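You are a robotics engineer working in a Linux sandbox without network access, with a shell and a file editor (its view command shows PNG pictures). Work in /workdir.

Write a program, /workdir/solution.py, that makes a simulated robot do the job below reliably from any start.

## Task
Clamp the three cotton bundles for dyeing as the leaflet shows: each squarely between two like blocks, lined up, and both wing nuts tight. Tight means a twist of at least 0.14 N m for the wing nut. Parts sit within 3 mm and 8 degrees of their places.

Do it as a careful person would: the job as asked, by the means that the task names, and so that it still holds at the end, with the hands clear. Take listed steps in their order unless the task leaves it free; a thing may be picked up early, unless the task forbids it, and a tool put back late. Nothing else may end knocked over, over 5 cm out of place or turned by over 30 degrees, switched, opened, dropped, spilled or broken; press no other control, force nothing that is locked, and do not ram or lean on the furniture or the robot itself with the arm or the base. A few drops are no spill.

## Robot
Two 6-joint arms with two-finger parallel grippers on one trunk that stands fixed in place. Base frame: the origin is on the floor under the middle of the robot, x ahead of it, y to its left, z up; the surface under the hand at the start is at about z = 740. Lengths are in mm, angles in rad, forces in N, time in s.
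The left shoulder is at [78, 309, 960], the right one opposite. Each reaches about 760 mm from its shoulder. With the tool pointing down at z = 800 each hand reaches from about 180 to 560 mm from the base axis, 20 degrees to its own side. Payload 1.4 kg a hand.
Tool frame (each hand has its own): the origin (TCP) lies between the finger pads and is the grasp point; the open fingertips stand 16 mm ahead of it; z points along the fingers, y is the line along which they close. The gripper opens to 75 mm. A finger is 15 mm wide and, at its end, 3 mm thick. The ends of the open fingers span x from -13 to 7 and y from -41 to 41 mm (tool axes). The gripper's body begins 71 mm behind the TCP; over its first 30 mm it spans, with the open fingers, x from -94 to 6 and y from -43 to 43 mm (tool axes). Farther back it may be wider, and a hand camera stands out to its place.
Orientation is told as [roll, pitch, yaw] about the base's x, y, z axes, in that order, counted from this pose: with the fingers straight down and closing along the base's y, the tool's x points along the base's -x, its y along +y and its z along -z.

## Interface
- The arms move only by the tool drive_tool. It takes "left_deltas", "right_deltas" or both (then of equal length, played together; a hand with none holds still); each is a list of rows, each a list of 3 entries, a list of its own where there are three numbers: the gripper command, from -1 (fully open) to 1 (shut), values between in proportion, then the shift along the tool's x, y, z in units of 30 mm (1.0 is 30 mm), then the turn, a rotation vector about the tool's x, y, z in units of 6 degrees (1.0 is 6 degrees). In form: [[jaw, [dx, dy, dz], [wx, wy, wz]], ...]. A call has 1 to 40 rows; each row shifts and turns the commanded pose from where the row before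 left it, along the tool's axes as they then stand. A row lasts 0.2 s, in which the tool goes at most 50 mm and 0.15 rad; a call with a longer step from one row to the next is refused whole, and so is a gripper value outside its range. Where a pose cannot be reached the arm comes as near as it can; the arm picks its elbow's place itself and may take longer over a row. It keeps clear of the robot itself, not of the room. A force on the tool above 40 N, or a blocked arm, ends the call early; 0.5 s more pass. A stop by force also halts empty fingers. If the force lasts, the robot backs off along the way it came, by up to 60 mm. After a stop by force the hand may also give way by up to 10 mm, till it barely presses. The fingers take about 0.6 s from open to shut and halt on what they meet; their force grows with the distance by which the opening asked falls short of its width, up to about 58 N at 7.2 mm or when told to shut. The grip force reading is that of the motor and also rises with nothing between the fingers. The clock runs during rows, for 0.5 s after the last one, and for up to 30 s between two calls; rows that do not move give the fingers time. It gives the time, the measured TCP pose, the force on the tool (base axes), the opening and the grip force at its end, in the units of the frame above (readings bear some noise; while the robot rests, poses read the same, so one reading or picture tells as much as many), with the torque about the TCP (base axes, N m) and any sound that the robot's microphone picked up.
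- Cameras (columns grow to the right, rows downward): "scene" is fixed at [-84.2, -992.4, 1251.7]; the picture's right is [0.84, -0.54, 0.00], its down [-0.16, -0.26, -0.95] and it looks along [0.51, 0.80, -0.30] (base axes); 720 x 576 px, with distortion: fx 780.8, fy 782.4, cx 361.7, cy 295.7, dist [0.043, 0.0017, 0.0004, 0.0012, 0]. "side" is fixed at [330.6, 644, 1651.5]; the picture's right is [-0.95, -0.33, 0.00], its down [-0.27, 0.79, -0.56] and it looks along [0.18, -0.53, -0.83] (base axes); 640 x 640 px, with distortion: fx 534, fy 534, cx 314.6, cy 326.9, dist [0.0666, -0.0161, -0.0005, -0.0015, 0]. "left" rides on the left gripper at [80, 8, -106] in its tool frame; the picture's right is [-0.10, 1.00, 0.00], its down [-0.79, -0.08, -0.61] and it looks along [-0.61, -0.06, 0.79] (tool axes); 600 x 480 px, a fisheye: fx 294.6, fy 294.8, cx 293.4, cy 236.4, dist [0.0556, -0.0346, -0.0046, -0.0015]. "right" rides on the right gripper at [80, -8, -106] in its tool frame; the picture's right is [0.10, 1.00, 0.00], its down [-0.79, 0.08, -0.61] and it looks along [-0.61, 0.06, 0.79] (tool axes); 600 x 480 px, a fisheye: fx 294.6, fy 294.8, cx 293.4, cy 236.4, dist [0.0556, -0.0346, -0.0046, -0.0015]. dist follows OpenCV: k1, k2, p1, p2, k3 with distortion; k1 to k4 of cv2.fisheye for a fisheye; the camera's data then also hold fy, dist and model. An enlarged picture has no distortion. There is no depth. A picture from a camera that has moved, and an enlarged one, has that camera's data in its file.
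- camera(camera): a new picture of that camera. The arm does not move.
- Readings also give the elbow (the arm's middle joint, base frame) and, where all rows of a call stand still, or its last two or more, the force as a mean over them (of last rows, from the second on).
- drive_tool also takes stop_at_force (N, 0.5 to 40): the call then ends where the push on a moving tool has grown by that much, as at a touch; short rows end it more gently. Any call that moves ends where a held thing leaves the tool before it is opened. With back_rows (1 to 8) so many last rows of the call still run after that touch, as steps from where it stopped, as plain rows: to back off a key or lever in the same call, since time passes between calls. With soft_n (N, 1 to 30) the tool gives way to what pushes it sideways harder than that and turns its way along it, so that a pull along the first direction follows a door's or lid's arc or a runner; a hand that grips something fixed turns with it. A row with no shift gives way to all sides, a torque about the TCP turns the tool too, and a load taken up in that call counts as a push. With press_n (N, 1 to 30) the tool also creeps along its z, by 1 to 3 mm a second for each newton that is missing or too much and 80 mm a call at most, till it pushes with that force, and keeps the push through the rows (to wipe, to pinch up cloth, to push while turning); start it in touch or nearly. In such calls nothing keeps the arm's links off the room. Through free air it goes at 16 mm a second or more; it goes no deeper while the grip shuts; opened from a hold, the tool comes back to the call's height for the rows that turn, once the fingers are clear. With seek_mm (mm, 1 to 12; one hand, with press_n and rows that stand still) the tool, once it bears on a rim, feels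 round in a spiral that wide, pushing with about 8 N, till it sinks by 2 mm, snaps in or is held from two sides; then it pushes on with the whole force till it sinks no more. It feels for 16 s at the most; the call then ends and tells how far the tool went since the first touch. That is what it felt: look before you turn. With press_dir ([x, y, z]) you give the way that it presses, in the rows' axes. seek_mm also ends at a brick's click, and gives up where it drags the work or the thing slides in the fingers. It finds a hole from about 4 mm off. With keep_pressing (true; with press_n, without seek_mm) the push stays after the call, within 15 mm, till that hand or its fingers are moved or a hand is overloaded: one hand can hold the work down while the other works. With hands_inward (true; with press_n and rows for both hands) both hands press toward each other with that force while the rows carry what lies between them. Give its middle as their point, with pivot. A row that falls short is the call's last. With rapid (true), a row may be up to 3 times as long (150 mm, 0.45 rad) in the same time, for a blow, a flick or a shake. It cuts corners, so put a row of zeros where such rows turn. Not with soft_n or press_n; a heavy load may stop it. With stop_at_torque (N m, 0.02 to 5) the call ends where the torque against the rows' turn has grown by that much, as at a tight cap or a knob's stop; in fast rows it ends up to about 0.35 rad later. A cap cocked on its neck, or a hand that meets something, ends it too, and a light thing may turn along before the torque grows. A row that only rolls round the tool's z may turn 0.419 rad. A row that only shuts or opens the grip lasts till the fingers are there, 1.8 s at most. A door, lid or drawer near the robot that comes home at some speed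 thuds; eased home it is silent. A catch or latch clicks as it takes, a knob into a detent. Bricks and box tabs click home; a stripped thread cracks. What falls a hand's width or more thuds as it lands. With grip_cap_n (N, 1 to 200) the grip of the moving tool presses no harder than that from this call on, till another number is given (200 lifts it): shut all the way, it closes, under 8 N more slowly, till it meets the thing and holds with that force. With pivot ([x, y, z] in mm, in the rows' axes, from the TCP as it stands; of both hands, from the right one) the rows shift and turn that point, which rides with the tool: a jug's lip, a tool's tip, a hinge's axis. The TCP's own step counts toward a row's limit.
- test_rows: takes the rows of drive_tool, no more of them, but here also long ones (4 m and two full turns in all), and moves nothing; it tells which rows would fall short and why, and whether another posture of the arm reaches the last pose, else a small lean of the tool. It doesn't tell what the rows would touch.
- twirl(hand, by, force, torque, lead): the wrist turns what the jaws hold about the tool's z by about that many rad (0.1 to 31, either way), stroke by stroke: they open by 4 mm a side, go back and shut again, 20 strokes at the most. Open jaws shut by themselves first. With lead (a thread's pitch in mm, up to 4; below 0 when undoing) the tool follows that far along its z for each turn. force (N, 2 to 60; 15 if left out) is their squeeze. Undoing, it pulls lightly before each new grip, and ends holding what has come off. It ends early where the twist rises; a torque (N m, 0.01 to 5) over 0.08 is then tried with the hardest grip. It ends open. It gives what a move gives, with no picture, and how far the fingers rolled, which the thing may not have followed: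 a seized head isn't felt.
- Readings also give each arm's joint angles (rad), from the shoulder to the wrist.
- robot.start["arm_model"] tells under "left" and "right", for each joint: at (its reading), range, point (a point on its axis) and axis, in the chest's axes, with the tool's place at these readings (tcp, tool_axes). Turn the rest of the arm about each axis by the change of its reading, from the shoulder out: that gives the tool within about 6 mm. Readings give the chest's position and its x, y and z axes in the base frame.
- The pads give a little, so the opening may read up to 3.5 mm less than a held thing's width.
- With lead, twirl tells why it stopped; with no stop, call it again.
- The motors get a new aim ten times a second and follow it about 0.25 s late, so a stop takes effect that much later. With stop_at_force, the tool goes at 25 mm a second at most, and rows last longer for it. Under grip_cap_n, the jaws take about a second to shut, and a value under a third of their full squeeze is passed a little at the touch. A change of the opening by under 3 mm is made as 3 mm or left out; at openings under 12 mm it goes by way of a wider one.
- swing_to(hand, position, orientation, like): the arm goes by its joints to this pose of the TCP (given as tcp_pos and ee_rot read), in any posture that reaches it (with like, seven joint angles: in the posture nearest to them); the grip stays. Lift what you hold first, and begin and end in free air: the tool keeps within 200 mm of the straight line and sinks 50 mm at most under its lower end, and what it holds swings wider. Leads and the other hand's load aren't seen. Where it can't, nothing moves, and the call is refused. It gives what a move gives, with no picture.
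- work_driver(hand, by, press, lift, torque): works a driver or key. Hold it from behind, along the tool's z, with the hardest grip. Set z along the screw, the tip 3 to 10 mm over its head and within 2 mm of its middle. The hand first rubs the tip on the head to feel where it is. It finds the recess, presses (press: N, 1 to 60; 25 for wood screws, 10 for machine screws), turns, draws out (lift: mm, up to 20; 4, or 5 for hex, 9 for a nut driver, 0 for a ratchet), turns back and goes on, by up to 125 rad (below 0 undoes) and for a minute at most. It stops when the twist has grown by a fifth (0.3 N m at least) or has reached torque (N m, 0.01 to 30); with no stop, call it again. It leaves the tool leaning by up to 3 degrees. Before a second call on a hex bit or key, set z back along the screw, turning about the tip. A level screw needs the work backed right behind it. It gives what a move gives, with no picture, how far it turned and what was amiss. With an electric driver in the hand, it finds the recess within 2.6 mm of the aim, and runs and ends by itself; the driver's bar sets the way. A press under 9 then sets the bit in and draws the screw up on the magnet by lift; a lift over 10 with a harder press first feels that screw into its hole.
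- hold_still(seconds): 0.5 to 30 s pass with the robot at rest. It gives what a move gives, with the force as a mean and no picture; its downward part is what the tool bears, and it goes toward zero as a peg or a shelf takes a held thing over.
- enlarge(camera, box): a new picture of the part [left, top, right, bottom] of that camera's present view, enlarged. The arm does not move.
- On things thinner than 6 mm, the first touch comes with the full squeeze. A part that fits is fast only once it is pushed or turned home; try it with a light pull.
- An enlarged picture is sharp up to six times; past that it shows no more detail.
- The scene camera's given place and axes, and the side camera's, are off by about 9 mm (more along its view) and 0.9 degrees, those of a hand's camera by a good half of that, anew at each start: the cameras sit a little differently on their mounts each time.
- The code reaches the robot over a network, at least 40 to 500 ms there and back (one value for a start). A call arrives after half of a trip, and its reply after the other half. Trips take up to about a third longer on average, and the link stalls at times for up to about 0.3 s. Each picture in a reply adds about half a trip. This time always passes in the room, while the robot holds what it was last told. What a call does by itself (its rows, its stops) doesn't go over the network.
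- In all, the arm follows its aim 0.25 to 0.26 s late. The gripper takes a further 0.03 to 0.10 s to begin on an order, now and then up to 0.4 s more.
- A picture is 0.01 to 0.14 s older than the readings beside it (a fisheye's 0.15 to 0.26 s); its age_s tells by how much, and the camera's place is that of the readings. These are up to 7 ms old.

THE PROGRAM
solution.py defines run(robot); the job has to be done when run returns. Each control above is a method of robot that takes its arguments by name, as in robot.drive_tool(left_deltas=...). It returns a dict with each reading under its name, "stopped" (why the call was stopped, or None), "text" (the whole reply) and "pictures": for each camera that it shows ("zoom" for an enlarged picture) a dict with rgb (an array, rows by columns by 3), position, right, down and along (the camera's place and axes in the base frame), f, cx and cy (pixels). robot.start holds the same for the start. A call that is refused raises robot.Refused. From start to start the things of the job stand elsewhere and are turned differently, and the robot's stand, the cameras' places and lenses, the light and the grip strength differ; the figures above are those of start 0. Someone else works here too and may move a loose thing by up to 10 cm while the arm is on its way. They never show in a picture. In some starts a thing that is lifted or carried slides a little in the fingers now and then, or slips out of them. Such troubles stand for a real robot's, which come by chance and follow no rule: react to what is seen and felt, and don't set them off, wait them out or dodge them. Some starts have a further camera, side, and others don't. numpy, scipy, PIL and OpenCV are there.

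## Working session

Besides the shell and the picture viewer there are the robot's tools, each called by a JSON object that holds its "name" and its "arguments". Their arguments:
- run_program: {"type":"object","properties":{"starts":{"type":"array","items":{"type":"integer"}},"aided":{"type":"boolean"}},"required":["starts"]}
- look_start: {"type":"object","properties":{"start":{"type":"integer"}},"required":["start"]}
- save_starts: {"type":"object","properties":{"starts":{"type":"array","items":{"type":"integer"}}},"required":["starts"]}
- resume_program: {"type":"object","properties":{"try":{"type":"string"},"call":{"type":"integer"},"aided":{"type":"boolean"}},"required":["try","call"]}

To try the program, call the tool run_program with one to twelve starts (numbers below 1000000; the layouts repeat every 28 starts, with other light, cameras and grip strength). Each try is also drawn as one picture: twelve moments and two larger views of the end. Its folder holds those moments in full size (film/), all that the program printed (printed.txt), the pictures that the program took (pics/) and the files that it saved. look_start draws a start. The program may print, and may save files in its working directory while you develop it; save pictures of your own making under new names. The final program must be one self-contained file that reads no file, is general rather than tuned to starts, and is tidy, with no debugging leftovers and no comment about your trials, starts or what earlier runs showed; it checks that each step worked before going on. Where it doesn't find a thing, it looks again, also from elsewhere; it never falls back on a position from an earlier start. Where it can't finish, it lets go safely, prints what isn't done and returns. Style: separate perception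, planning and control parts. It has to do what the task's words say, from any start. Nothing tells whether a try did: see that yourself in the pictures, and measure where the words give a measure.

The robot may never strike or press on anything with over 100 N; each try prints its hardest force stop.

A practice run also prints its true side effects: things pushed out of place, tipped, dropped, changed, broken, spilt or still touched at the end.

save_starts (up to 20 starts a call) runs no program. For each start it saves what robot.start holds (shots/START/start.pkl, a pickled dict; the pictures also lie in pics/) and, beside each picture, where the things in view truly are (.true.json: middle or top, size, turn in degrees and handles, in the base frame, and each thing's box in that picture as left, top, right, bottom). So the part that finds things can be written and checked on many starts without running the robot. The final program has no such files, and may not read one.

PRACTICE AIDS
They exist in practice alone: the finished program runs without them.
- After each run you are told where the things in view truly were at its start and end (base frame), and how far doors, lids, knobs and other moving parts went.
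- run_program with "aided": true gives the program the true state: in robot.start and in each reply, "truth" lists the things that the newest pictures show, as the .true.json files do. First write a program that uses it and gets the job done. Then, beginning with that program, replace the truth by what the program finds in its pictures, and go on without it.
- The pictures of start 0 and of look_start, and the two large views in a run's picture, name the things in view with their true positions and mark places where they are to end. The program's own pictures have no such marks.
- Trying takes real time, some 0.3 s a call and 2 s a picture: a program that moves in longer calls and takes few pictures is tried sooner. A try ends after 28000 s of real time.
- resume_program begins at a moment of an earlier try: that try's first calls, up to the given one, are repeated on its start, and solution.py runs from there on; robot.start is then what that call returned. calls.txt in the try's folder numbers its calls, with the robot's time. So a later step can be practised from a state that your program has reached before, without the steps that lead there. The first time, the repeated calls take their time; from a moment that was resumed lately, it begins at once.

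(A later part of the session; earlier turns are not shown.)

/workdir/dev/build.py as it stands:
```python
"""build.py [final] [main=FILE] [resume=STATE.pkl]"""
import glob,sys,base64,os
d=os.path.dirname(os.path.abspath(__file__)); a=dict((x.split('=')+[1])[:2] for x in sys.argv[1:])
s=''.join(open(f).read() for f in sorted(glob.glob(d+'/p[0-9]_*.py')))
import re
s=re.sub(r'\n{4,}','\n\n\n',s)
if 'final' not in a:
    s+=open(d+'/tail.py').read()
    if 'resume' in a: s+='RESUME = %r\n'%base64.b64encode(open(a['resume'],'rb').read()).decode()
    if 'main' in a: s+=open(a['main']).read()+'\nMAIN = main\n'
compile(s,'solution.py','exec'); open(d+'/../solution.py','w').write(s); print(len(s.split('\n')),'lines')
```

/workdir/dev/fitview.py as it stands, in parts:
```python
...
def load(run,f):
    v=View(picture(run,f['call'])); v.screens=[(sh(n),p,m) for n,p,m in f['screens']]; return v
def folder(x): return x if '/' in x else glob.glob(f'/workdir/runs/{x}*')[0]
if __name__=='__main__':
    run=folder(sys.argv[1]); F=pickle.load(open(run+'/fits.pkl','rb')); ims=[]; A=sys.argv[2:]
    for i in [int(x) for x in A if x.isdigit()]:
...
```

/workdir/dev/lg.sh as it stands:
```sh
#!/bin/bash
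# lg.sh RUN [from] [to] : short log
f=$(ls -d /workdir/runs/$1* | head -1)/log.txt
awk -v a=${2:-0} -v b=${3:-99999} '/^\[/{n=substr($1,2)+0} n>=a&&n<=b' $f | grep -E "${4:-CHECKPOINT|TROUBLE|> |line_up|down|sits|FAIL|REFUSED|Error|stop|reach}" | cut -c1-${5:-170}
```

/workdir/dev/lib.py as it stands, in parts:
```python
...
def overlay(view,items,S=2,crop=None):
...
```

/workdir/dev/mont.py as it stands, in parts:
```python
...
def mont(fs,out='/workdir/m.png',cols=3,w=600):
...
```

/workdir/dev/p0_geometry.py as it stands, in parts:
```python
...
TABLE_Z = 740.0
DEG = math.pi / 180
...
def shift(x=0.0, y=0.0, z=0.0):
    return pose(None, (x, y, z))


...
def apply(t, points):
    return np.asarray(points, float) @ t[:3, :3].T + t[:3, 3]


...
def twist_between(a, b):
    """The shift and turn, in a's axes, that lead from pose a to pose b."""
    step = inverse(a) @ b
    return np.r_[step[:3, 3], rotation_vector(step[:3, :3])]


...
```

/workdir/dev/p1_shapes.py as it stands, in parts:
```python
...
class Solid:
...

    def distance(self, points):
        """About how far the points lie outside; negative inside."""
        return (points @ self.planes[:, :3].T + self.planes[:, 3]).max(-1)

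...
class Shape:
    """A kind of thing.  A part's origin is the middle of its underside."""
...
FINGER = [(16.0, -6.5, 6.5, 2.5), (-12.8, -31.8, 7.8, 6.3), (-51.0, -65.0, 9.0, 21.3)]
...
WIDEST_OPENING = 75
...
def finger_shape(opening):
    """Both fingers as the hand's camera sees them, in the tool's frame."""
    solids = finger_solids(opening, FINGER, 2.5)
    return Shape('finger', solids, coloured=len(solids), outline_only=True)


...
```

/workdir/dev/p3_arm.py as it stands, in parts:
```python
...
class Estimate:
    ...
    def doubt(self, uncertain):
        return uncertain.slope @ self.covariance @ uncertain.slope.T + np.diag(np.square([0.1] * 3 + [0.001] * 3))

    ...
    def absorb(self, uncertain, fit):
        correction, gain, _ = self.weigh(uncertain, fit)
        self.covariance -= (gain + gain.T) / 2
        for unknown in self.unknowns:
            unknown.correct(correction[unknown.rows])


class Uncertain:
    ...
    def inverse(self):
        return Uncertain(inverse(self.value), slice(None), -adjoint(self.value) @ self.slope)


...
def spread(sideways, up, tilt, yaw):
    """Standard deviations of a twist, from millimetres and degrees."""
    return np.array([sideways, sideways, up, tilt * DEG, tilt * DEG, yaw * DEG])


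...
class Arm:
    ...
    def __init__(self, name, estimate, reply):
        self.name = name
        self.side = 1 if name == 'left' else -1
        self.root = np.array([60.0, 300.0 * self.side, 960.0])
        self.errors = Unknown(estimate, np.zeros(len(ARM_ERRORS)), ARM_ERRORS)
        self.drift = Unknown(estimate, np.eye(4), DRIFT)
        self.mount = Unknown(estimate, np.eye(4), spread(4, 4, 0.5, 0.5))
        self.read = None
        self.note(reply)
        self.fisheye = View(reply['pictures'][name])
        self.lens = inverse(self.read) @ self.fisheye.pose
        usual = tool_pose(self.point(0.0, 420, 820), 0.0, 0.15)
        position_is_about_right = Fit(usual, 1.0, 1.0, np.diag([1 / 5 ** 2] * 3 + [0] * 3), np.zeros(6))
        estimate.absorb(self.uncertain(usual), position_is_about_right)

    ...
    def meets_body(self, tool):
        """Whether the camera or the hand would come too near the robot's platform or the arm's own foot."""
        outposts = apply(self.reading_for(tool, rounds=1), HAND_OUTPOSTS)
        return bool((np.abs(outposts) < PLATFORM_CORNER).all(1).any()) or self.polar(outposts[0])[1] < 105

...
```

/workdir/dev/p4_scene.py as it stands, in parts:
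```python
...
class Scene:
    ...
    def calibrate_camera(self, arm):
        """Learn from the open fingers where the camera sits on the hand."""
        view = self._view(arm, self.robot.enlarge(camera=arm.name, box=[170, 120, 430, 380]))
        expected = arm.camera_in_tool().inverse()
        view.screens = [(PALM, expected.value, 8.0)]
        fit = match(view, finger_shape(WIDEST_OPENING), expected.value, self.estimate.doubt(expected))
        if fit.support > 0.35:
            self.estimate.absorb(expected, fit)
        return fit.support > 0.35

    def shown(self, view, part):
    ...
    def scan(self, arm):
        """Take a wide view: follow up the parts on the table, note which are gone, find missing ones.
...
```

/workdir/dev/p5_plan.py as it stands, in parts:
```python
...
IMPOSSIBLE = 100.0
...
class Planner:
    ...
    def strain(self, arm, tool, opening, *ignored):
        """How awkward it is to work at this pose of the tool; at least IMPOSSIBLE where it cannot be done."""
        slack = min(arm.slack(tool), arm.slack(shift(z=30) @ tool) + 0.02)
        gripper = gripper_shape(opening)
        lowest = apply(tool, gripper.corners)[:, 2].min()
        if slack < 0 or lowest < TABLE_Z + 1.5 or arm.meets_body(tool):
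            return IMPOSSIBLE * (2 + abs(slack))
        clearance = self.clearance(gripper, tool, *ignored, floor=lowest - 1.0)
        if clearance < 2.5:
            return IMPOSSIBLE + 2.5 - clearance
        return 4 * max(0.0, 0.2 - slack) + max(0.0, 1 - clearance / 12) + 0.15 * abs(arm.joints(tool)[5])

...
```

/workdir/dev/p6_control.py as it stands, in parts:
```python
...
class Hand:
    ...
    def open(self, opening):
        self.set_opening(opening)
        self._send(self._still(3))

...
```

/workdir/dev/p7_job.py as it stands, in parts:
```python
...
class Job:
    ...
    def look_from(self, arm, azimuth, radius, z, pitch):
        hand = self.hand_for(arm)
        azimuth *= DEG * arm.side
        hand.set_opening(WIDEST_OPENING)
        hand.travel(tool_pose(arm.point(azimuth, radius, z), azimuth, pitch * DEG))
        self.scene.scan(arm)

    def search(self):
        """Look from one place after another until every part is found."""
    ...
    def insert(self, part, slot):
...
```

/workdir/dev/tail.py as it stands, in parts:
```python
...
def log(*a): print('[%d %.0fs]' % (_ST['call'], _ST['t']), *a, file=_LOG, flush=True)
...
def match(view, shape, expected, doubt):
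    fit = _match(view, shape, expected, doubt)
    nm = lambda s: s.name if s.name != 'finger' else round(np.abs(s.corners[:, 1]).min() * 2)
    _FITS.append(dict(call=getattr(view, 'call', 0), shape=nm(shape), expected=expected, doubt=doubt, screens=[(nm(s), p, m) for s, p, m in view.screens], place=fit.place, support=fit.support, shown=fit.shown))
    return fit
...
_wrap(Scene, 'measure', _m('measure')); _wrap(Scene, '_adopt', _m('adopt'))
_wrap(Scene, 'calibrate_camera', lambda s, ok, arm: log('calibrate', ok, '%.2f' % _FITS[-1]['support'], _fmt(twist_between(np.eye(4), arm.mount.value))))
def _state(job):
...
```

View /workdir/m.png

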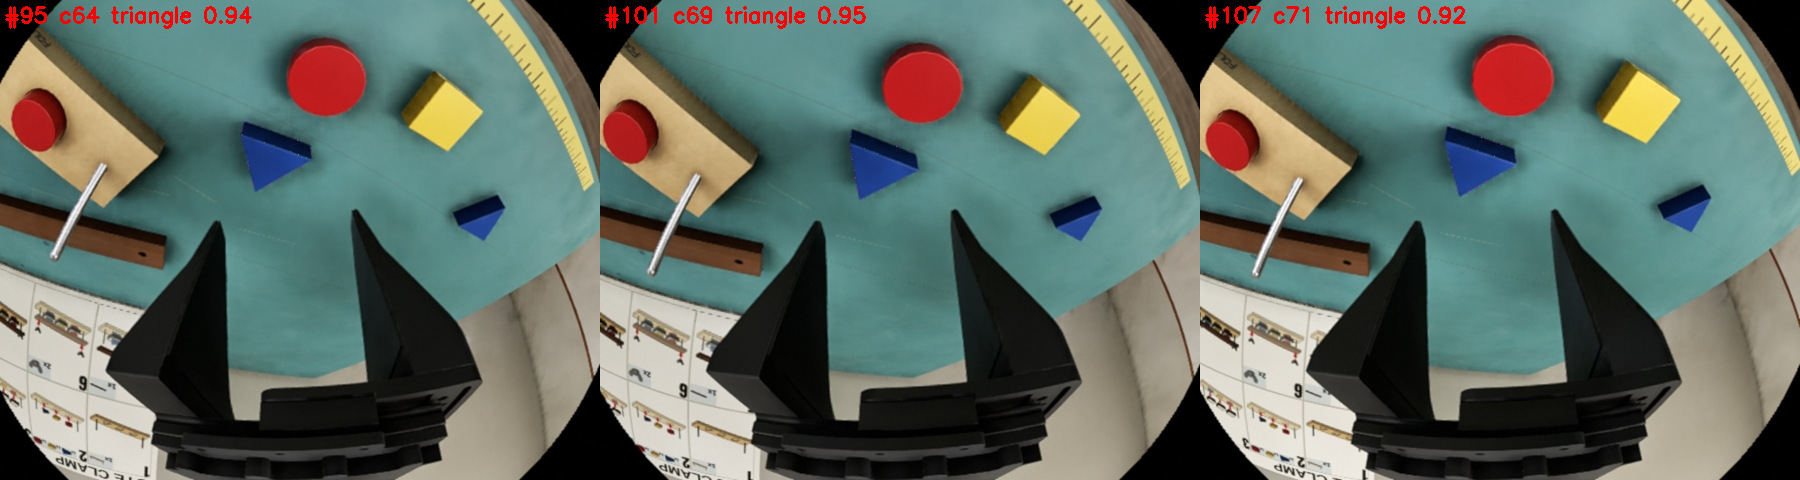

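```bash
cd /workdir; grep -H "calibrate" runs/01[135]*/log.txt | cut -c1-120; for r in 013_start5 015_start5 015_start21 015_start9; do echo $r; grep -E "grip_cap" runs/$r/log.txt | cut -c1-150 | head -7; grep "left errors" runs/$r/log.txt; done
```

```text
runs/011_start0/log.txt:[1 0s] calibrate True 0.68 (-0.3 -3.5 -2.1|0.6 0.2 -0.1)
runs/011_start0/log.txt:[3 0s] calibrate True 0.67 (-7.2 -2.6 -0.1|0.4 -0.7 -0.4)
runs/011_start13/log.txt:[1 0s] calibrate True 0.65 (1.1 -1.6 -3.3|-0.2 0.1 0.0)
runs/011_start13/log.txt:[3 0s] calibrate False 0.30 (0.0 0.0 0.0|0.0 0.0 0.0)
runs/011_start21/log.txt:[1 0s] calibrate True 0.63 (-1.4 0.1 -0.7|-0.1 -0.1 -0.2)
runs/011_start21/log.txt:[3 0s] calibrate True 0.40 (-1.4 1.8 -3.9|-0.7 0.2 0.4)
runs/013_start21/log.txt:[1 0s] calibrate True 0.63 (-1.4 0.0 -0.7|-0.1 -0.0 -0.2)
runs/013_start21/log.txt:[3 0s] calibrate True 0.41 (-1.4 1.8 -3.8|-0.7 0.2 0.4)
runs/013_start5/log.txt:[1 0s] calibrate False 0.30 (0.0 0.0 0.0|0.0 0.0 0.0)
runs/013_start5/log.txt:[3 0s] calibrate True 0.60 (-0.2 0.8 -5.1|-0.4 -0.3 0.0)
runs/013_start9/log.txt:[1 0s] calibrate False 0.23 (0.0 0.0 0.0|0.0 0.0 0.0)
runs/013_start9/log.txt:[3 0s] calibrate True 0.64 (0.1 -0.8 3.3|0.2 -0.2 0.1)
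runs/015_start21/log.txt:[1 0s] calibrate True 0.63 (-1.4 0.1 -0.7|-0.1 -0.0 -0.2)
runs/015_start21/log.txt:[3 0s] calibrate True 0.41 (-1.4 1.8 -3.9|-0.7 0.2 0.4)
runs/015_start5/log.txt:[1 0s] calibrate False 0.30 (0.0 0.0 0.0|0.0 0.0 0.0)
runs/015_start5/log.txt:[3 0s] calibrate True 0.61 (-0.2 0.8 -5.1|-0.4 -0.3 0.0)
runs/015_start9/log.txt:[1 0s] calibrate False 0.23 (0.0 0.0 0.0|0.0 0.0 0.0)
runs/015_start9/log.txt:[3 0s] calibrate True 0.64 (0.1 -0.8 3.3|0.2 -0.2 0.1)
013_start5
[23 61s] drive_tool left 6 {'grip_cap_n': 30} [307.1, 324.1, 765.8] F [0.13, 0.26, 2.39] T [0.03, 0.04, 0.01] w 36.7 27.4 
[35 90s] drive_tool left 6 {'grip_cap_n': 30} [306.7, 325.3, 766.7] F [0.11, 0.09, -0.05] T [0.01, 0.0, 0.01] w 35.9 27.3 
[61 134s] drive_tool left 6 {'grip_cap_n': 30} [284.4, 393.9, 771.8] F [-0.04, 0.11, 3.89] T [-0.05, 0.07, -0.02] w 0.0 0.6 
[66 145s] drive_tool left 6 {'grip_cap_n': 30} [284.3, 393.4, 770.2] F [0.06, 0.1, 0.12] T [0.04, 0.0, 0.01] w 32.0 27.4 
[92 189s] drive_tool left 6 {'grip_cap_n': 30} [359.5, 332.3, 764.9] F [0.18, 0.08, 1.11] T [0.0, -0.03, 0.03] w 36.3 29.0 
[104 216s] drive_tool left 6 {'grip_cap_n': 30} [360.5, 328.0, 765.8] F [-0.14, -0.13, 1.76] T [-0.02, 0.0, 0.02] w 36.3 26.9 
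[116 245s] drive_tool left 6 {'grip_cap_n': 30} [359.3, 324.7, 766.7] F [0.21, 0.05, 0.57] T [0.03, 0.0, 0.0] w 36.3 27.6 
[257 448s] left errors [ 0.3  0.4 -0.  -1.1  0.2  0.6  0.4  0.4 -0.1 -0.1  0.5  0.1] [0.9 0.4 0.5]
015_start5
[23 59s] drive_tool left 6 {'grip_cap_n': 30} [474.1, 476.1, 769.7] F [-0.88, -0.48, 0.22] T [-0.05, 0.01, -0.01] w 36.3 27.9 
[49 109s] drive_tool left 6 {'grip_cap_n': 30} [397.9, 483.8, 769.0] F [-0.93, -0.1, 0.15] T [0.02, -0.02, 0.0] w 32.4 27.2 
[66 144s] drive_tool left 6 {'grip_cap_n': 30} [360.9, 325.1, 770.6] F [-0.85, -0.76, 6.38] T [-0.09, 0.04, -0.01] w 0.0 1.6 
[73 161s] drive_tool left 6 {'grip_cap_n': 30} [356.5, 335.0, 770.9] F [-0.72, -0.16, 4.06] T [-0.01, 0.03, 0.01] w 0.0 4.0 
[80 178s] drive_tool left 6 {'grip_cap_n': 30} [358.4, 337.0, 770.8] F [-0.71, -1.06, 7.18] T [-0.01, 0.06, 0.01] w 0.0 27.9 
[87 194s] drive_tool left 6 {'grip_cap_n': 30} [356.1, 347.4, 770.7] F [-0.6, -0.78, 7.15] T [-0.02, 0.07, -0.01] w 0.0 31.5 
[87 194s] left errors [ 0.7 -0.6  0.6 -2.  -0.   0.5  1.   1.  -0.4 -0.1  0.7  0.2] [-1.6 -6.4 -2.3]
015_start21
[23 62s] drive_tool left 6 {'grip_cap_n': 30} [403.1, 540.2, 762.6] F [0.38, 0.05, 1.46] T [0.03, 0.01, -0.01] w 36.6 25.4 
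[46 101s] drive_tool left 6 {'grip_cap_n': 30} [509.3, 552.0, 764.1] F [-0.93, -0.25, 0.0] T [0.04, 0.01, -0.01] w 32.3 31.3 
[66 137s] drive_tool left 6 {'grip_cap_n': 30} [445.7, 633.8, 767.5] F [0.18, 0.44, 0.85] T [0.01, 0.0, -0.02] w 36.3 31.9 
[84 173s] drive_tool left 6 {'grip_cap_n': 15} [390.6, 10.5, 761.2] F [0.46, -0.08, 0.11] T [-0.02, -0.04, 0.01] w 51.6 15.8 
[104 208s] drive_tool left 6 {'grip_cap_n': 15} [420.1, -94.3, 761.9] F [-0.2, 0.39, 0.3] T [0.0, 0.02, 0.01] w 51.7 11.2 
[132 257s] drive_tool right 6 {'grip_cap_n': 15} [529.2, -160.6, 763.5] F [-0.71, -0.27, 0.75] T [0.02, 0.01, -0.01] w 51.6 15.5 
[156 303s] drive_tool left 6 {'grip_cap_n': 30} [300.1, 403.8, 760.3] F [0.01, -0.01, -0.08] T [-0.01, -0.02, 0.01] w 36.7 26.3 
[242 427s] left errors [ 0.3 -0.4  0.1 -3.   0.4  3.6  0.8  0.7  0.1 -0.  -0.1  0. ] [-13.9  -3.    5.1]
015_start9
[37 108s] drive_tool left 6 {'grip_cap_n': 30} [345.7, 417.9, 768.5] F [-0.25, -0.1, 1.0] T [0.03, 0.02, -0.02] w 36.5 27.3 
[54 136s] drive_tool left 6 {'grip_cap_n': 30} [332.3, 488.6, 768.2] F [0.24, 0.28, 0.42] T [-0.02, -0.03, 0.0] w 32.2 28.4 
[71 166s] drive_tool left 6 {'grip_cap_n': 30} [241.9, 567.8, 768.3] F [0.14, 0.13, -0.01] T [-0.01, 0.01, 0.03] w 36.5 26.3 
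[92 202s] drive_tool right 6 {'grip_cap_n': 15} [532.8, -200.3, 757.2] F [1.43, 0.11, 0.99] T [0.04, 0.08, 0.0] w 51.6 14.2 
[116 245s] drive_tool left 6 {'grip_cap_n': 15} [435.8, -51.8, 769.6] F [0.66, -0.44, 0.1] T [0.03, 0.02, -0.04] w 51.6 14.6 
[133 272s] drive_tool left 6 {'grip_cap_n': 15} [525.3, -31.0, 768.9] F [0.13, -0.02, 0.05] T [-0.01, -0.01, -0.03] w 51.6 13.7 
[153 304s] drive_tool left 6 {'grip_cap_n': 30} [485.7, 377.0, 765.8] F [-0.3, -0.04, 0.89] T [-0.02, 0.02, 0.03] w 36.5 28.2 
[224 395s] left errors [ 0.3  0.6 -0.1 -0.1 -0.9  2.9  0.2  0.5 -0.  -0.1 -0.3  0. ] [-0.5  3.   2.3]
```

```bash
cd /workdir/dev; export OMP_NUM_THREADS=1 OPENBLAS_NUM_THREADS=1; cat > /tmp/a.py <<'E'
import sys; sys.path.insert(0,'/workdir/dev')
from fitview import *
ims=[]
for run in('015_start5','015_start9','015_start21'):
    run=folder(run); F=pickle.load(open(run+'/fits.pkl','rb'))
    for f in [f for f in F if f['shape']==75]:
        v=load(run,f); im=overlay(v,[(finger_shape(75),f['place'])],S=1); cv2.putText(im,'%.2f'%f['support'],(4,22),0,.7,(255,0,0),2); ims.append(im)
mont(ims,cols=3,w=600)
E
python /tmp/a.py
```

```text
(no output)
```

View /workdir/m.png

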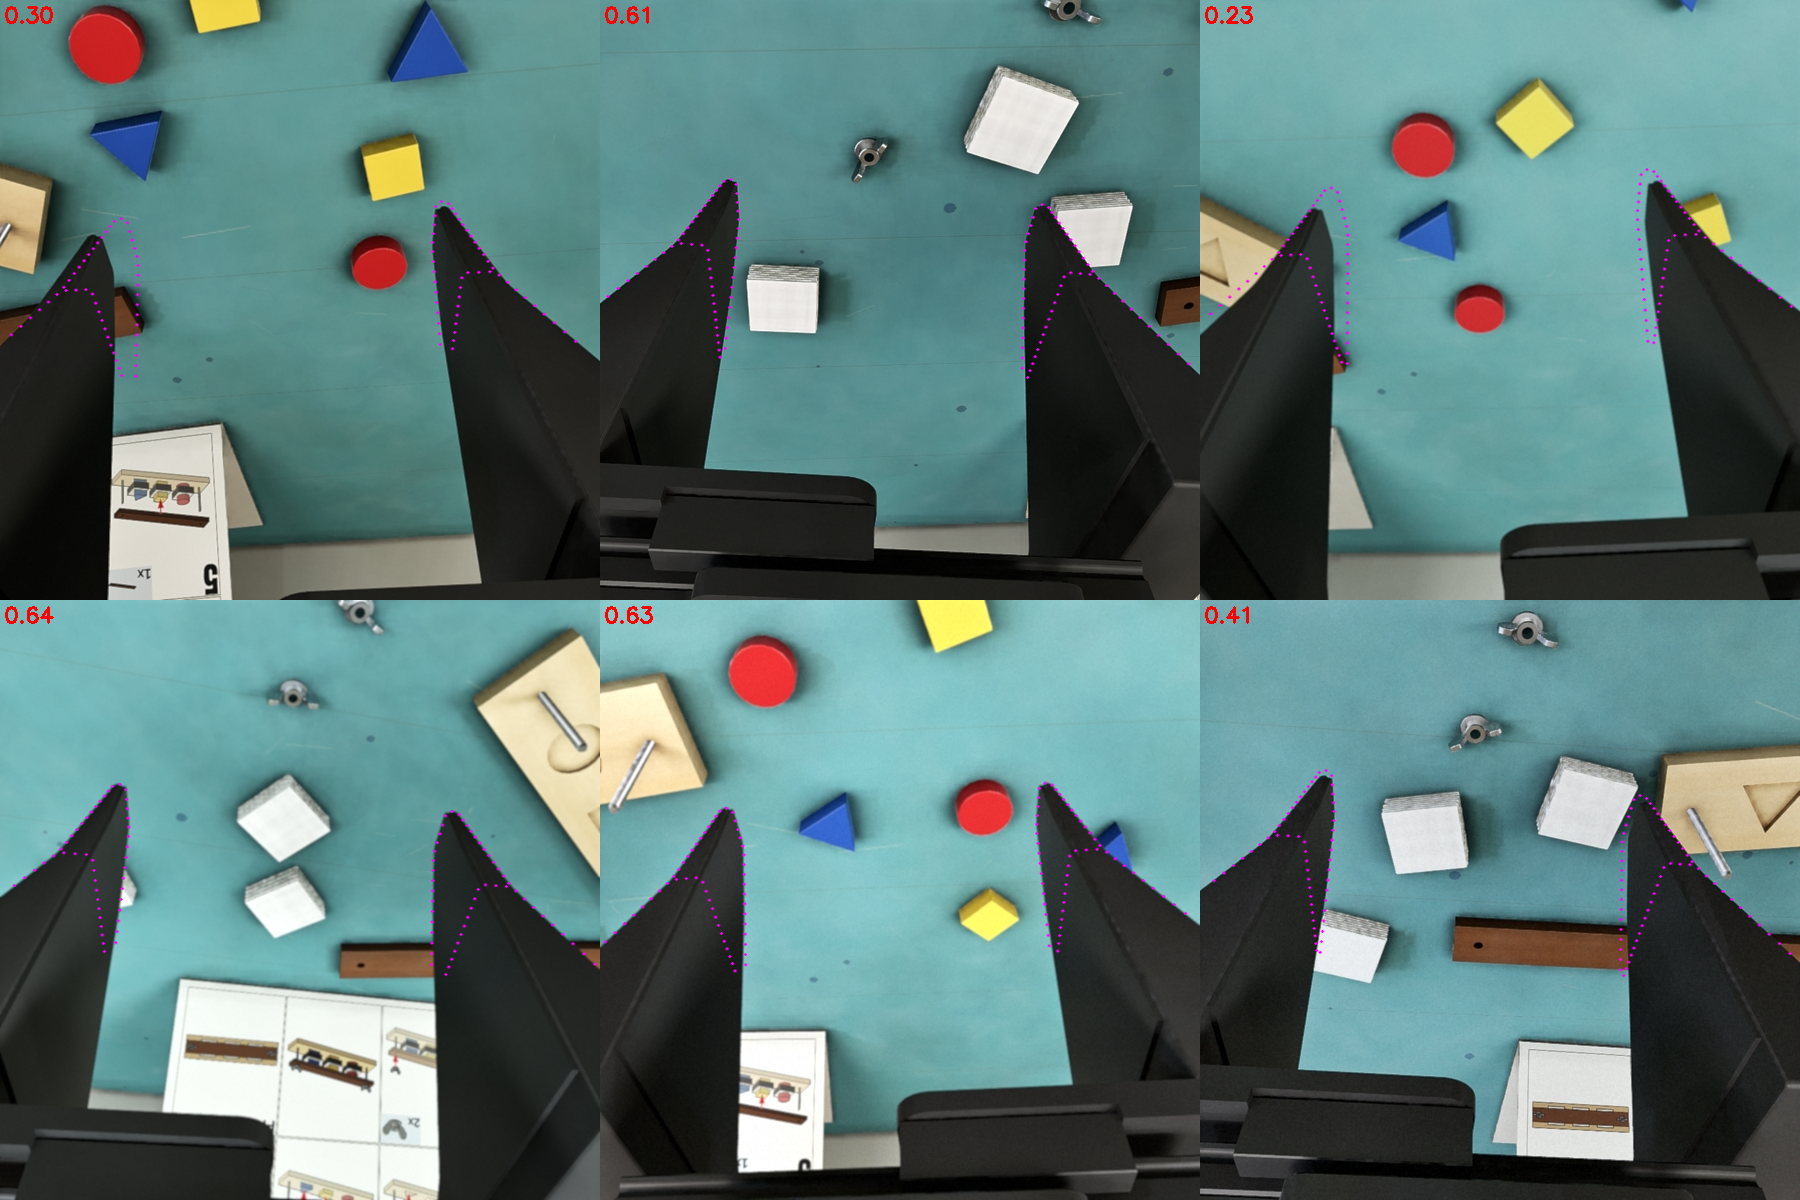

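```bash
cd /workdir/dev; export OMP_NUM_THREADS=1 OPENBLAS_NUM_THREADS=1; python - <<'E'
def sub(f,a,b,n=1):
    s=open(f).read(); assert s.count(a)>=1,(f,a); open(f,'w').write(s.replace(a,b) if n==0 else s.replace(a,b,n))
sub('p1_shapes.py','''    def distance(self, points):
        """About how far''','''    def keep_edges(self, kept):
        self.points, self.tangents, self.normals, self.sharp = (
            rows[kept] for rows in (self.points, self.tangents, self.normals, self.sharp))

    def distance(self, points):
        """About how far''')
sub('p1_shapes.py','''    return Shape('finger', solids,''','''    for solid in solids:
        solid.keep_edges(np.abs(solid.points[:, 2] - FINGER[1][0]) > 0.1)
    return Shape('finger', solids,''')
sub('p4_scene.py','''        fit = match(view, finger_shape(WIDEST_OPENING), expected.value, self.estimate.doubt(expected))
        if fit.support > 0.35:
            self.estimate.absorb(expected, fit)
        return fit.support > 0.35
''','''        fit = max((match(view, finger_shape(WIDEST_OPENING), shift(z=depth) @ expected.value, self.estimate.doubt(expected))
                   for depth in (0, -5, 5, -10, 10, -15, 15)), key=lambda fit: fit.support)
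        arm.calibrated = fit.support > 0.7
        if arm.calibrated:
            self.estimate.absorb(expected, fit)
''')
sub('p3_arm.py',"        self.read = None\n","        self.calibrated = False\n        self.read = None\n")
sub('p3_arm.py',"spread(4, 4, 0.5, 0.5))","spread(4, 6, 0.5, 0.5))")
sub('tail.py',"lambda s, ok, arm: log('calibrate', ok, '%.2f' % _FITS[-1]['support'],","lambda s, ok, arm: log('calibrate', arm.calibrated, '%.2f' % max(f['support'] for f in _FITS[-7:]),")
E
cat > /tmp/a.py <<'E'
import sys; sys.path.insert(0,'/workdir/dev')
from fitview import *
import time
ims=[]
for run in('015_start5','015_start9','015_start21','011_start0','011_start13'):
    run=folder(run); F=pickle.load(open(run+'/fits.pkl','rb'))
    for f in [f for f in F if f['shape']==75]:
        v=load(run,f); t=time.time(); fs=[match(v,finger_shape(75),shift(z=d)@f['expected'],f['doubt']) for d in(0,-5,5,-10,10,-15,15)]; b=max(fs,key=lambda f:f.support)
        tw=twist_between(np.eye(4),f['expected']@inverse(b.place)); print(np.array([x.support for x in fs]),tw[:3],tw[3:]/DEG,'%.1fs'%(time.time()-t), np.sqrt(np.diag(np.linalg.inv(b.information+np.linalg.inv(f['doubt']))))*[1,1,1,57,57,57])
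        im=overlay(v,[(finger_shape(75),b.place)],S=1); ims.append(im)
mont(ims[:6:2],cols=3,w=600)
E
python /tmp/a.py
```

```text
[0.49 0.91 0.48 0.91 0.48 0.91 0.36] [ 2.   -5.91 11.58] [ 0.24  0.57 -0.13] 1.0s [0.28 0.17 0.49 0.25 0.3  0.32]
[0.87 0.87 0.87 0.87 0.87 0.49 0.52] [ 0.27  0.55 -5.05] [-0.52 -0.46  0.04] 0.7s [0.28 0.18 0.55 0.23 0.25 0.32]
[0.89 0.89 0.89 0.89 0.44 0.91 0.42] [-0.59 -1.74  6.89] [ 0.22  0.27 -0.17] 0.7s [0.27 0.18 0.52 0.25 0.27 0.32]
[0.88 0.88 0.88 0.88 0.48 0.88 0.46] [ 0.33 -0.71  3.37] [ 0.29 -0.27  0.1 ] 0.7s [0.27 0.18 0.53 0.24 0.26 0.32]
[0.86 0.87 0.86 0.87 0.86 0.87 0.48] [-1.56  0.01 -0.7 ] [-0.11  0.02 -0.28] 0.7s [0.28 0.17 0.54 0.23 0.26 0.32]
[0.84 0.84 0.84 0.84 0.84 0.54 0.49] [-0.37  2.82 -1.19] [ 0.3  -0.33  0.14] 0.7s [0.27 0.18 0.56 0.24 0.26 0.32]
[0.9  0.9  0.9  0.9  0.9  0.32 0.9 ] [-0.76 -3.12 -2.21] [ 0.74  0.42 -0.24] 0.7s [0.29 0.17 0.55 0.23 0.27 0.33]
[0.89 0.89 0.89 0.89 0.89 0.46 0.55] [-7.09 -2.39 -0.23] [ 0.44 -0.75 -0.44] 0.7s [0.28 0.17 0.54 0.23 0.27 0.32]
[0.88 0.88 0.89 0.88 0.89 0.72 0.89] [ 0.82 -1.7  -3.46] [-0.3   0.22 -0.01] 0.6s [0.28 0.17 0.55 0.23 0.26 0.32]
[0.84 0.84 0.55 0.84 0.45 0.84 0.45] [3.66 1.31 8.  ] [ 0.2  -0.28  0.23] 0.6s [0.26 0.18 0.54 0.25 0.27 0.32]
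```

View /workdir/m.png

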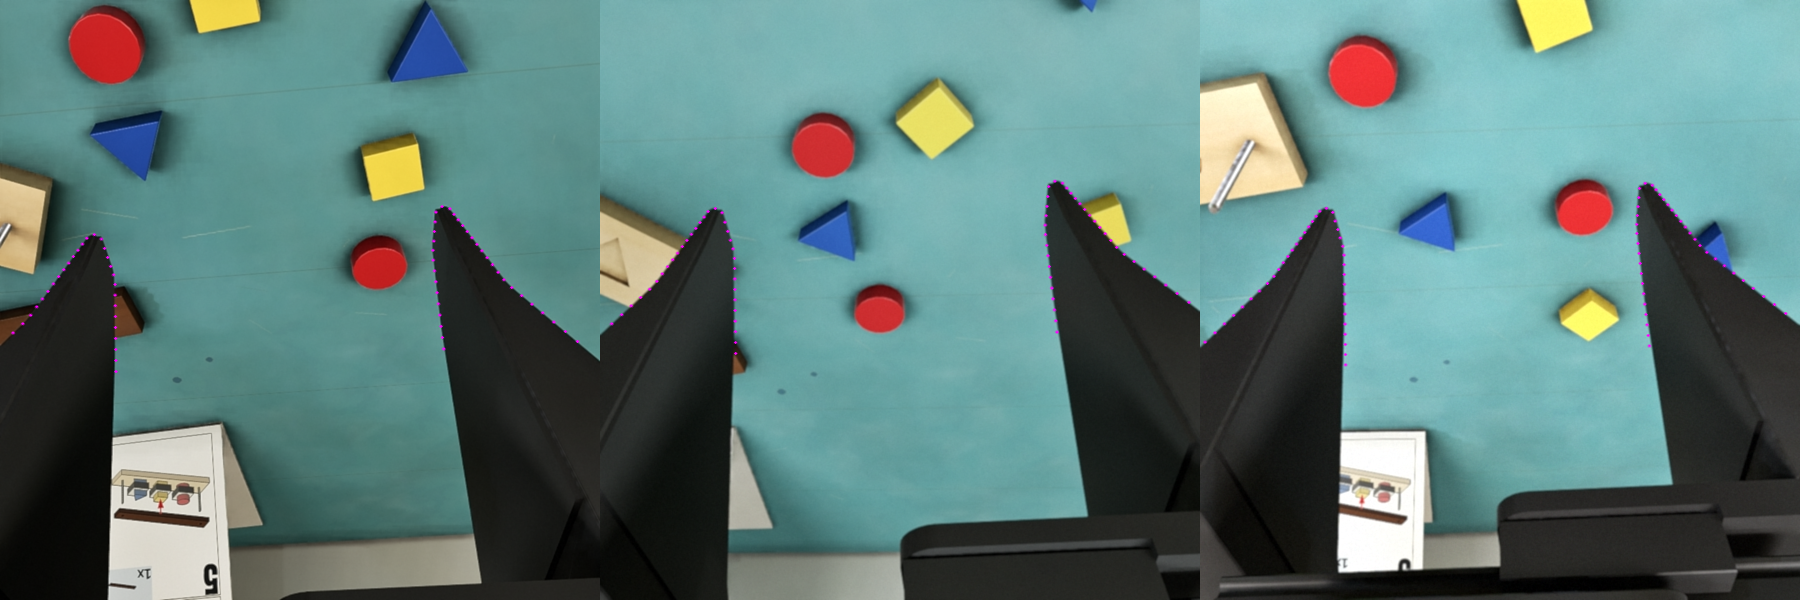

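```bash
cd /workdir/dev; export OMP_NUM_THREADS=1 OPENBLAS_NUM_THREADS=1; python - <<'E'
def sub(f,a,b,n=1):
    s=open(f).read(); assert s.count(a)>=1,(f,a); open(f,'w').write(s.replace(a,b) if n==0 else s.replace(a,b,n))
sub('p5_plan.py','''        lowest = apply(tool, gripper.corners)[:, 2].min()
        if slack < 0 or lowest < TABLE_Z + 1.5 or arm.meets_body(tool):
            return IMPOSSIBLE * (2 + abs(slack))
        clearance = self.clearance(gripper, tool, *ignored, floor=lowest - 1.0)
''','''        heights = apply(tool, gripper.corners)[:, 2]
        if slack < 0 or heights[gripper.corners[:, 2] < -20].min() < TABLE_Z + 7 or arm.meets_body(tool):
            return IMPOSSIBLE * (2 + abs(slack))
        clearance = self.clearance(gripper, tool, *ignored, floor=heights.min() - 1.0)
''')
sub('p7_job.py','''pitch * DEG))
        self.scene.scan(arm)''','''pitch * DEG))
        if not arm.calibrated:
            self.scene.calibrate_camera(arm)
        self.scene.scan(arm)''')
E
python build.py
```

```text
1738 lines
```

{"name": "run_program", "arguments": {"starts": [21,5,9], "aided": true}}

```text
start 21: the program ran to its end; ended at 601 s after 322 calls; force stops 0; side effects: dc bar is still touched; picture: runs/016_start21/film.png
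truly, at the start (base frame, mm): dye clamp base middle [363.0, 205.0, 784.0], turned -81.0 degrees; round resist block middle [304.0, 409.0, 748.0], turned 117.0 degrees; round resist block middle [406.0, 547.0, 748.0], turned -23.0 degrees; folded cotton bundle middle [386.0, 6.0, 750.0], turned -101.0 degrees; square resist block middle [272.0, 519.0, 748.0], turned 111.0 degrees; square resist block middle [514.0, 560.0, 748.0], turned -133.0 degrees; folded cotton bundle middle [418.0, -101.0, 750.0], turned -79.0 degrees; triangle resist block middle [456.0, 649.0, 748.0], turned -36.0 degrees; triangle resist block middle [421.0, 445.0, 748.0], turned -55.0 degrees; folded cotton bundle middle [533.0, -161.0, 750.0], turned -105.0 degrees; clamp bar middle [524.0, 73.0, 746.0], turned 90.0 degrees; wing nut middle [277.0, -48.0, 750.0], turned -101.0 degrees; wing nut middle [341.0, -73.0, 750.0], turned -63.0 degrees
truly, at the end (base frame, mm): dye clamp base middle [363.0, 205.0, 784.0], turned -81.0 degrees; round resist block middle [350.0, 279.0, 796.0], turned 84.0 degrees; round resist block middle [351.0, 281.0, 760.0], turned -125.0 degrees; folded cotton bundle middle [351.0, 280.0, 778.0], turned -81.0 degrees; square resist block middle [362.0, 205.0, 796.0], turned 99.0 degrees; square resist block middle [364.0, 205.0, 760.0], turned -172.0 degrees; folded cotton bundle middle [364.0, 204.0, 778.0], turned 9.0 degrees; triangle resist block middle [368.0, 124.0, 760.0], turned 159.0 degrees; triangle resist block middle [377.0, 129.0, 796.0], turned -82.0 degrees; folded cotton bundle middle [374.0, 129.0, 778.0], turned 8.0 degrees; clamp bar middle [318.0, 198.0, 839.0], turned -81.0 degrees; wing nut middle [277.0, -48.0, 750.0], turned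 -101.0 degrees; wing nut middle [341.0, -73.0, 750.0], turned -63.0 degrees; centre medallion middle [355.0, -615.0, 744.0], turned -90.0 degrees; red fabric petal middle [301.0, -715.0, 746.0], turned -88.0 degrees; blue fabric petal middle [406.0, -716.0, 746.0], turned -79.0 degrees
<run_path>.Unfinished: bar
calls 322 sim 600.0 cpu 103 missing []

start 5: the program ran to its end; ended at 578 s after 324 calls; force stops 0; side effects: dc bar is still touched; picture: runs/016_start5/film.png
truly, at the start (base frame, mm): dye clamp base middle [361.0, 117.0, 784.0], turned -116.0 degrees; round resist block middle [311.0, 328.0, 748.0], turned -59.0 degrees; round resist block middle [478.0, 478.0, 748.0], turned -82.0 degrees; folded cotton bundle middle [477.0, -81.0, 750.0], turned -86.0 degrees; square resist block middle [288.0, 395.0, 748.0], turned -84.0 degrees; square resist block middle [401.0, 486.0, 748.0], turned -80.0 degrees; folded cotton bundle middle [392.0, -142.0, 750.0], turned -109.0 degrees; triangle resist block middle [323.0, 502.0, 748.0], turned 93.0 degrees; triangle resist block middle [374.0, 329.0, 748.0], turned -84.0 degrees; folded cotton bundle middle [535.0, -304.0, 750.0], turned -95.0 degrees; clamp bar middle [531.0, 146.0, 746.0], turned 99.0 degrees; wing nut middle [324.0, -123.0, 750.0], turned -108.0 degrees; wing nut middle [415.0, -236.0, 750.0], turned -37.0 degrees
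truly, at the end (base frame, mm): dye clamp base middle [361.0, 117.0, 784.0], turned -116.0 degrees; round resist block middle [394.0, 186.0, 760.0], turned -157.0 degrees; round resist block middle [393.0, 185.0, 796.0], turned -115.0 degrees; folded cotton bundle middle [329.0, 47.0, 778.0], turned -26.0 degrees; square resist block middle [359.0, 117.0, 796.0], turned 156.0 degrees; square resist block middle [361.0, 116.0, 760.0], turned -116.0 degrees; folded cotton bundle middle [394.0, 184.0, 778.0], turned -26.0 degrees; triangle resist block middle [323.0, 55.0, 796.0], turned 4.0 degrees; triangle resist block middle [329.0, 47.0, 760.0], turned -116.0 degrees; folded cotton bundle middle [361.0, 115.0, 778.0], turned -25.0 degrees; clamp bar middle [320.0, 136.0, 837.0], turned 64.0 degrees; wing nut middle [324.0, -123.0, 750.0], turned -108.0 degrees; wing nut middle [415.0, -236.0, 750.0], turned -37.0 degrees; centre medallion middle [355.0, -715.0, 744.0], turned -90.0 degrees; red fabric petal middle [301.0, -815.0, 746.0], turned -88.0 degrees; dye clamp leaflet middle [773.0, 137.0, 873.0], turned -85.0 degrees
<run_path>.Unfinished: bar
calls 324 sim 577.2 cpu 106 missing []

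start 9: the program ran to its end; ended at 533 s after 319 calls; force stops 0; side effects: dc bar is still touched; picture: runs/016_start9/film.png
truly, at the start (base frame, mm): dye clamp base middle [384.0, 201.0, 784.0], turned 53.0 degrees; round resist block middle [352.0, 422.0, 748.0], turned -126.0 degrees; round resist block middle [492.0, 451.0, 748.0], turned -138.0 degrees; folded cotton bundle middle [440.0, -50.0, 750.0], turned 139.0 degrees; square resist block middle [336.0, 491.0, 748.0], turned -49.0 degrees; square resist block middle [418.0, 604.0, 748.0], turned 114.0 degrees; folded cotton bundle middle [529.0, -31.0, 750.0], turned 41.0 degrees; triangle resist block middle [258.0, 567.0, 748.0], turned -71.0 degrees; triangle resist block middle [419.0, 416.0, 748.0], turned -177.0 degrees; folded cotton bundle middle [536.0, -197.0, 750.0], turned 27.0 degrees; clamp bar middle [570.0, 184.0, 746.0], turned -78.0 degrees; wing nut middle [279.0, -34.0, 750.0], turned -114.0 degrees; wing nut middle [341.0, -63.0, 750.0], turned -85.0 degrees
truly, at the end (base frame, mm): dye clamp base middle [384.0, 200.0, 784.0], turned 52.0 degrees; round resist block middle [337.0, 140.0, 796.0], turned -168.0 degrees; round resist block middle [337.0, 140.0, 760.0], turned 93.0 degrees; folded cotton bundle middle [384.0, 200.0, 778.0], turned 143.0 degrees; square resist block middle [384.0, 200.0, 760.0], turned -129.0 degrees; square resist block middle [383.0, 199.0, 796.0], turned 51.0 degrees; folded cotton bundle middle [429.0, 257.0, 778.0], turned 142.0 degrees; triangle resist block middle [439.0, 260.0, 760.0], turned -68.0 degrees; triangle resist block middle [430.0, 251.0, 796.0], turned 173.0 degrees; folded cotton bundle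 middle [338.0, 139.0, 778.0], turned 52.0 degrees; clamp bar middle [346.0, 225.0, 839.0], turned 52.0 degrees; wing nut middle [279.0, -34.0, 750.0], turned -114.0 degrees; wing nut middle [341.0, -63.0, 750.0], turned -85.0 degrees; centre medallion middle [355.0, -665.0, 744.0], turned -90.0 degrees; red fabric petal middle [301.0, -765.0, 746.0], turned -88.0 degrees; blue fabric petal middle [406.0, -766.0, 746.0], turned -79.0 degrees
<run_path>.Unfinished: bar
calls 319 sim 532.9 cpu 107 missing []
```

```bash
cd /workdir; for s in 21 5 9; do dev/lg.sh 016_start$s 10 999 'TROUBLE|sits|Error|reach' 140| head -16; n=$(grep -m1 "fill bar" runs/016_start$s/log.txt | cut -d' ' -f1 | tr -d '['); dev/lg.sh 016_start$s $n 999 'CHECK|line_up|down|FAIL|fit_bar' | head -24; echo; done
```

```text
[42 91s]   sits lower round block (-0.3 -0.2 -0.5|0.9 0.9 -0.4)
[59 124s]   sits lower square block (-0.4 -0.1 0.7|0.1 1.4 -0.6)
[86 170s]   sits lower triangle block (0.5 -0.4 -0.4|-0.0 -1.1 -0.1)
[111 209s]   sits bundle on the round block (0.8 -1.3 2.0|-2.6 -0.4 -0.2)
[135 251s]   sits bundle on the square block (-0.7 -0.4 0.9|0.6 0.1 0.0)
[162 299s]   sits bundle on the triangle block (2.1 -0.8 1.3|-0.0 -0.7 0.2)
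[187 343s]   sits bundle on the triangle block (0.3 -1.0 1.4|-0.2 2.0 -0.5)
[213 385s]   sits upper round block (-0.1 1.0 -0.4|0.5 -0.2 0.4)
[233 418s]   sits upper square block (-0.0 -0.3 -0.5|-0.3 1.1 -0.1)
[259 457s]   sits upper triangle block (-0.4 -1.2 0.1|1.0 -0.6 -0.4)
[271 482s] TROUBLE in fit_bar the base is not where it was
[271 482s] TROUBLE in fill the base is not where it was
[288 523s] TROUBLE in fit_bar the base is not where it was
[288 523s] TROUBLE in fill the base is not where it was
[305 562s] TROUBLE in fit_bar the base is not where it was
[305 562s] TROUBLE in fill the base is not where it was
[259 457s] CHECKPOINT fill bar
[265 471s] > fit_bar bar9 bar
[268 477s]   line_up (-0.8 -1.9 -0.2|-0.7 -0.0 -0.1)
[271 482s] TROUBLE in fit_bar the base is not where it was
[271 482s] > set_down bar9 
[276 493s] CHECKPOINT fill bar
[282 510s] > fit_bar bar9 bar
[285 519s]   line_up (0.8 1.8 -0.2|-0.3 -3.5 0.8)
[288 523s] TROUBLE in fit_bar the base is not where it was
[288 523s] > set_down bar9 
[293 539s] CHECKPOINT fill bar
[299 549s] > fit_bar bar9 bar
[302 557s]   line_up (0.3 2.6 1.4|0.0 -1.2 0.6)
[305 562s] TROUBLE in fit_bar the base is not where it was
[305 562s] > set_down bar9 
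[310 577s] CHECKPOINT fill bar
[316 587s] > fit_bar bar9 bar
[319 596s]   line_up (1.3 2.4 0.4|0.3 -0.3 0.0)
[322 600s] TROUBLE in fit_bar the base is not where it was
[322 600s] CHECKPOINT end

[42 91s]   sits lower round block (-0.0 0.1 0.1|0.1 -0.3 -0.0)
[59 125s]   sits lower square block (0.3 -0.8 0.4|-0.4 0.0 -0.2)
[85 168s]   sits lower triangle block (-0.0 0.7 0.3|0.1 0.1 -0.3)
[111 212s]   sits bundle on the round block (-3.8 -0.5 -0.1|0.0 -1.0 -0.5)
[138 249s]   sits bundle on the round block (0.2 0.4 -0.2|-0.1 -0.4 -0.2)
[165 295s]   sits bundle on the square block (0.2 -0.7 -0.8|-0.3 -0.9 0.2)
[182 325s]   sits bundle on the triangle block (-0.8 0.7 -0.3|-1.0 0.1 -0.0)
[209 370s]   sits upper round block (-0.0 0.0 -0.2|0.8 -0.1 -0.4)
[235 412s]   sits upper square block (-1.3 -0.4 -0.6|-0.4 -1.2 0.9)
[261 455s]   sits upper triangle block (0.1 -0.9 -0.2|-0.0 -0.1 -0.2)
[273 481s] TROUBLE in fit_bar the base is not where it was
[273 481s] TROUBLE in fill the base is not where it was
[290 513s] TROUBLE in fit_bar the base is not where it was
[290 513s] TROUBLE in fill the base is not where it was
[307 545s] TROUBLE in fit_bar the base is not where it was
[307 545s] TROUBLE in fill the base is not where it was
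[261 455s] CHECKPOINT fill bar
[267 471s] > fit_bar bar9 bar
[270 476s]   line_up (0.2 0.5 -0.3|-0.1 0.2 0.1)
[273 481s] TROUBLE in fit_bar the base is not where it was
[273 481s] > set_down bar9 
[278 493s] CHECKPOINT fill bar
[284 503s] > fit_bar bar9 bar
[287 509s]   line_up (0.1 0.9 0.9|-0.2 0.3 -0.1)
[290 513s] TROUBLE in fit_bar the base is not where it was
[290 513s] > set_down bar9 
[295 525s] CHECKPOINT fill bar
[301 536s] > fit_bar bar9 bar
[304 541s]   line_up (-0.4 -0.1 1.3|-0.0 0.4 0.0)
[307 545s] TROUBLE in fit_bar the base is not where it was
[307 545s] > set_down bar9 
[312 557s] CHECKPOINT fill bar
[318 568s] > fit_bar bar9 bar
[321 573s]   line_up (-1.1 -0.1 2.2|-0.3 0.2 -0.1)
[324 577s] TROUBLE in fit_bar the base is not where it was
[324 577s] CHECKPOINT end

[38 89s]   sits lower round block (-1.0 -0.3 -0.4|-1.3 -1.5 -0.0)
[64 127s]   sits lower square block (-0.2 -0.1 0.2|-0.1 0.9 -1.1)
[81 156s]   sits lower triangle block (-2.1 0.6 2.5|3.7 5.4 2.1)
[108 186s]   sits lower triangle block (-0.3 -0.4 0.2|0.3 -0.2 0.1)
[111 195s] TROUBLE in take the bundle has moved
[111 195s] TROUBLE in fill the bundle has moved
[137 230s]   sits bundle on the round block (-0.9 -0.4 0.5|0.3 0.2 -0.1)
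[164 274s]   sits bundle on the square block (-0.4 -0.1 0.9|3.2 0.1 0.0)
[187 309s]   sits bundle on the triangle block (-0.3 1.8 -0.2|0.6 -0.2 -0.4)
[204 336s]   sits upper round block (-0.6 0.3 -0.3|1.0 -0.3 0.2)
[230 372s]   sits upper square block (-1.6 -0.2 -0.1|0.5 0.1 -1.4)
[256 405s]   sits upper triangle block (1.7 0.6 0.0|-0.2 0.0 0.3)
[268 430s] TROUBLE in fit_bar the base is not where it was
[268 430s] TROUBLE in fill the base is not where it was
[285 464s] TROUBLE in fit_bar the base is not where it was
[285 464s] TROUBLE in fill the base is not where it was
[256 405s] CHECKPOINT fill bar
[262 418s] > fit_bar bar9 bar
[265 426s]   line_up (0.3 1.4 -0.8|-0.2 -0.1 0.4)
[268 430s] TROUBLE in fit_bar the base is not where it was
[268 430s] > set_down bar9 
[273 443s] CHECKPOINT fill bar
[279 452s] > fit_bar bar9 bar
[282 460s]   line_up (-1.1 -1.2 -1.1|-0.5 0.2 -0.2)
[285 464s] TROUBLE in fit_bar the base is not where it was
[285 464s] > set_down bar9 
[290 477s] CHECKPOINT fill bar
[296 487s] > fit_bar bar9 bar
[299 494s]   line_up (-0.7 -0.4 0.5|-0.2 -0.0 0.3)
[302 498s] TROUBLE in fit_bar the base is not where it was
[302 498s] > set_down bar9 
[307 511s] CHECKPOINT fill bar
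[313 521s] > fit_bar bar9 bar
[316 529s]   line_up (-1.6 0.6 0.3|-0.3 -0.2 0.3)
[319 533s] TROUBLE in fit_bar the base is not where it was
[319 533s] CHECKPOINT end
```

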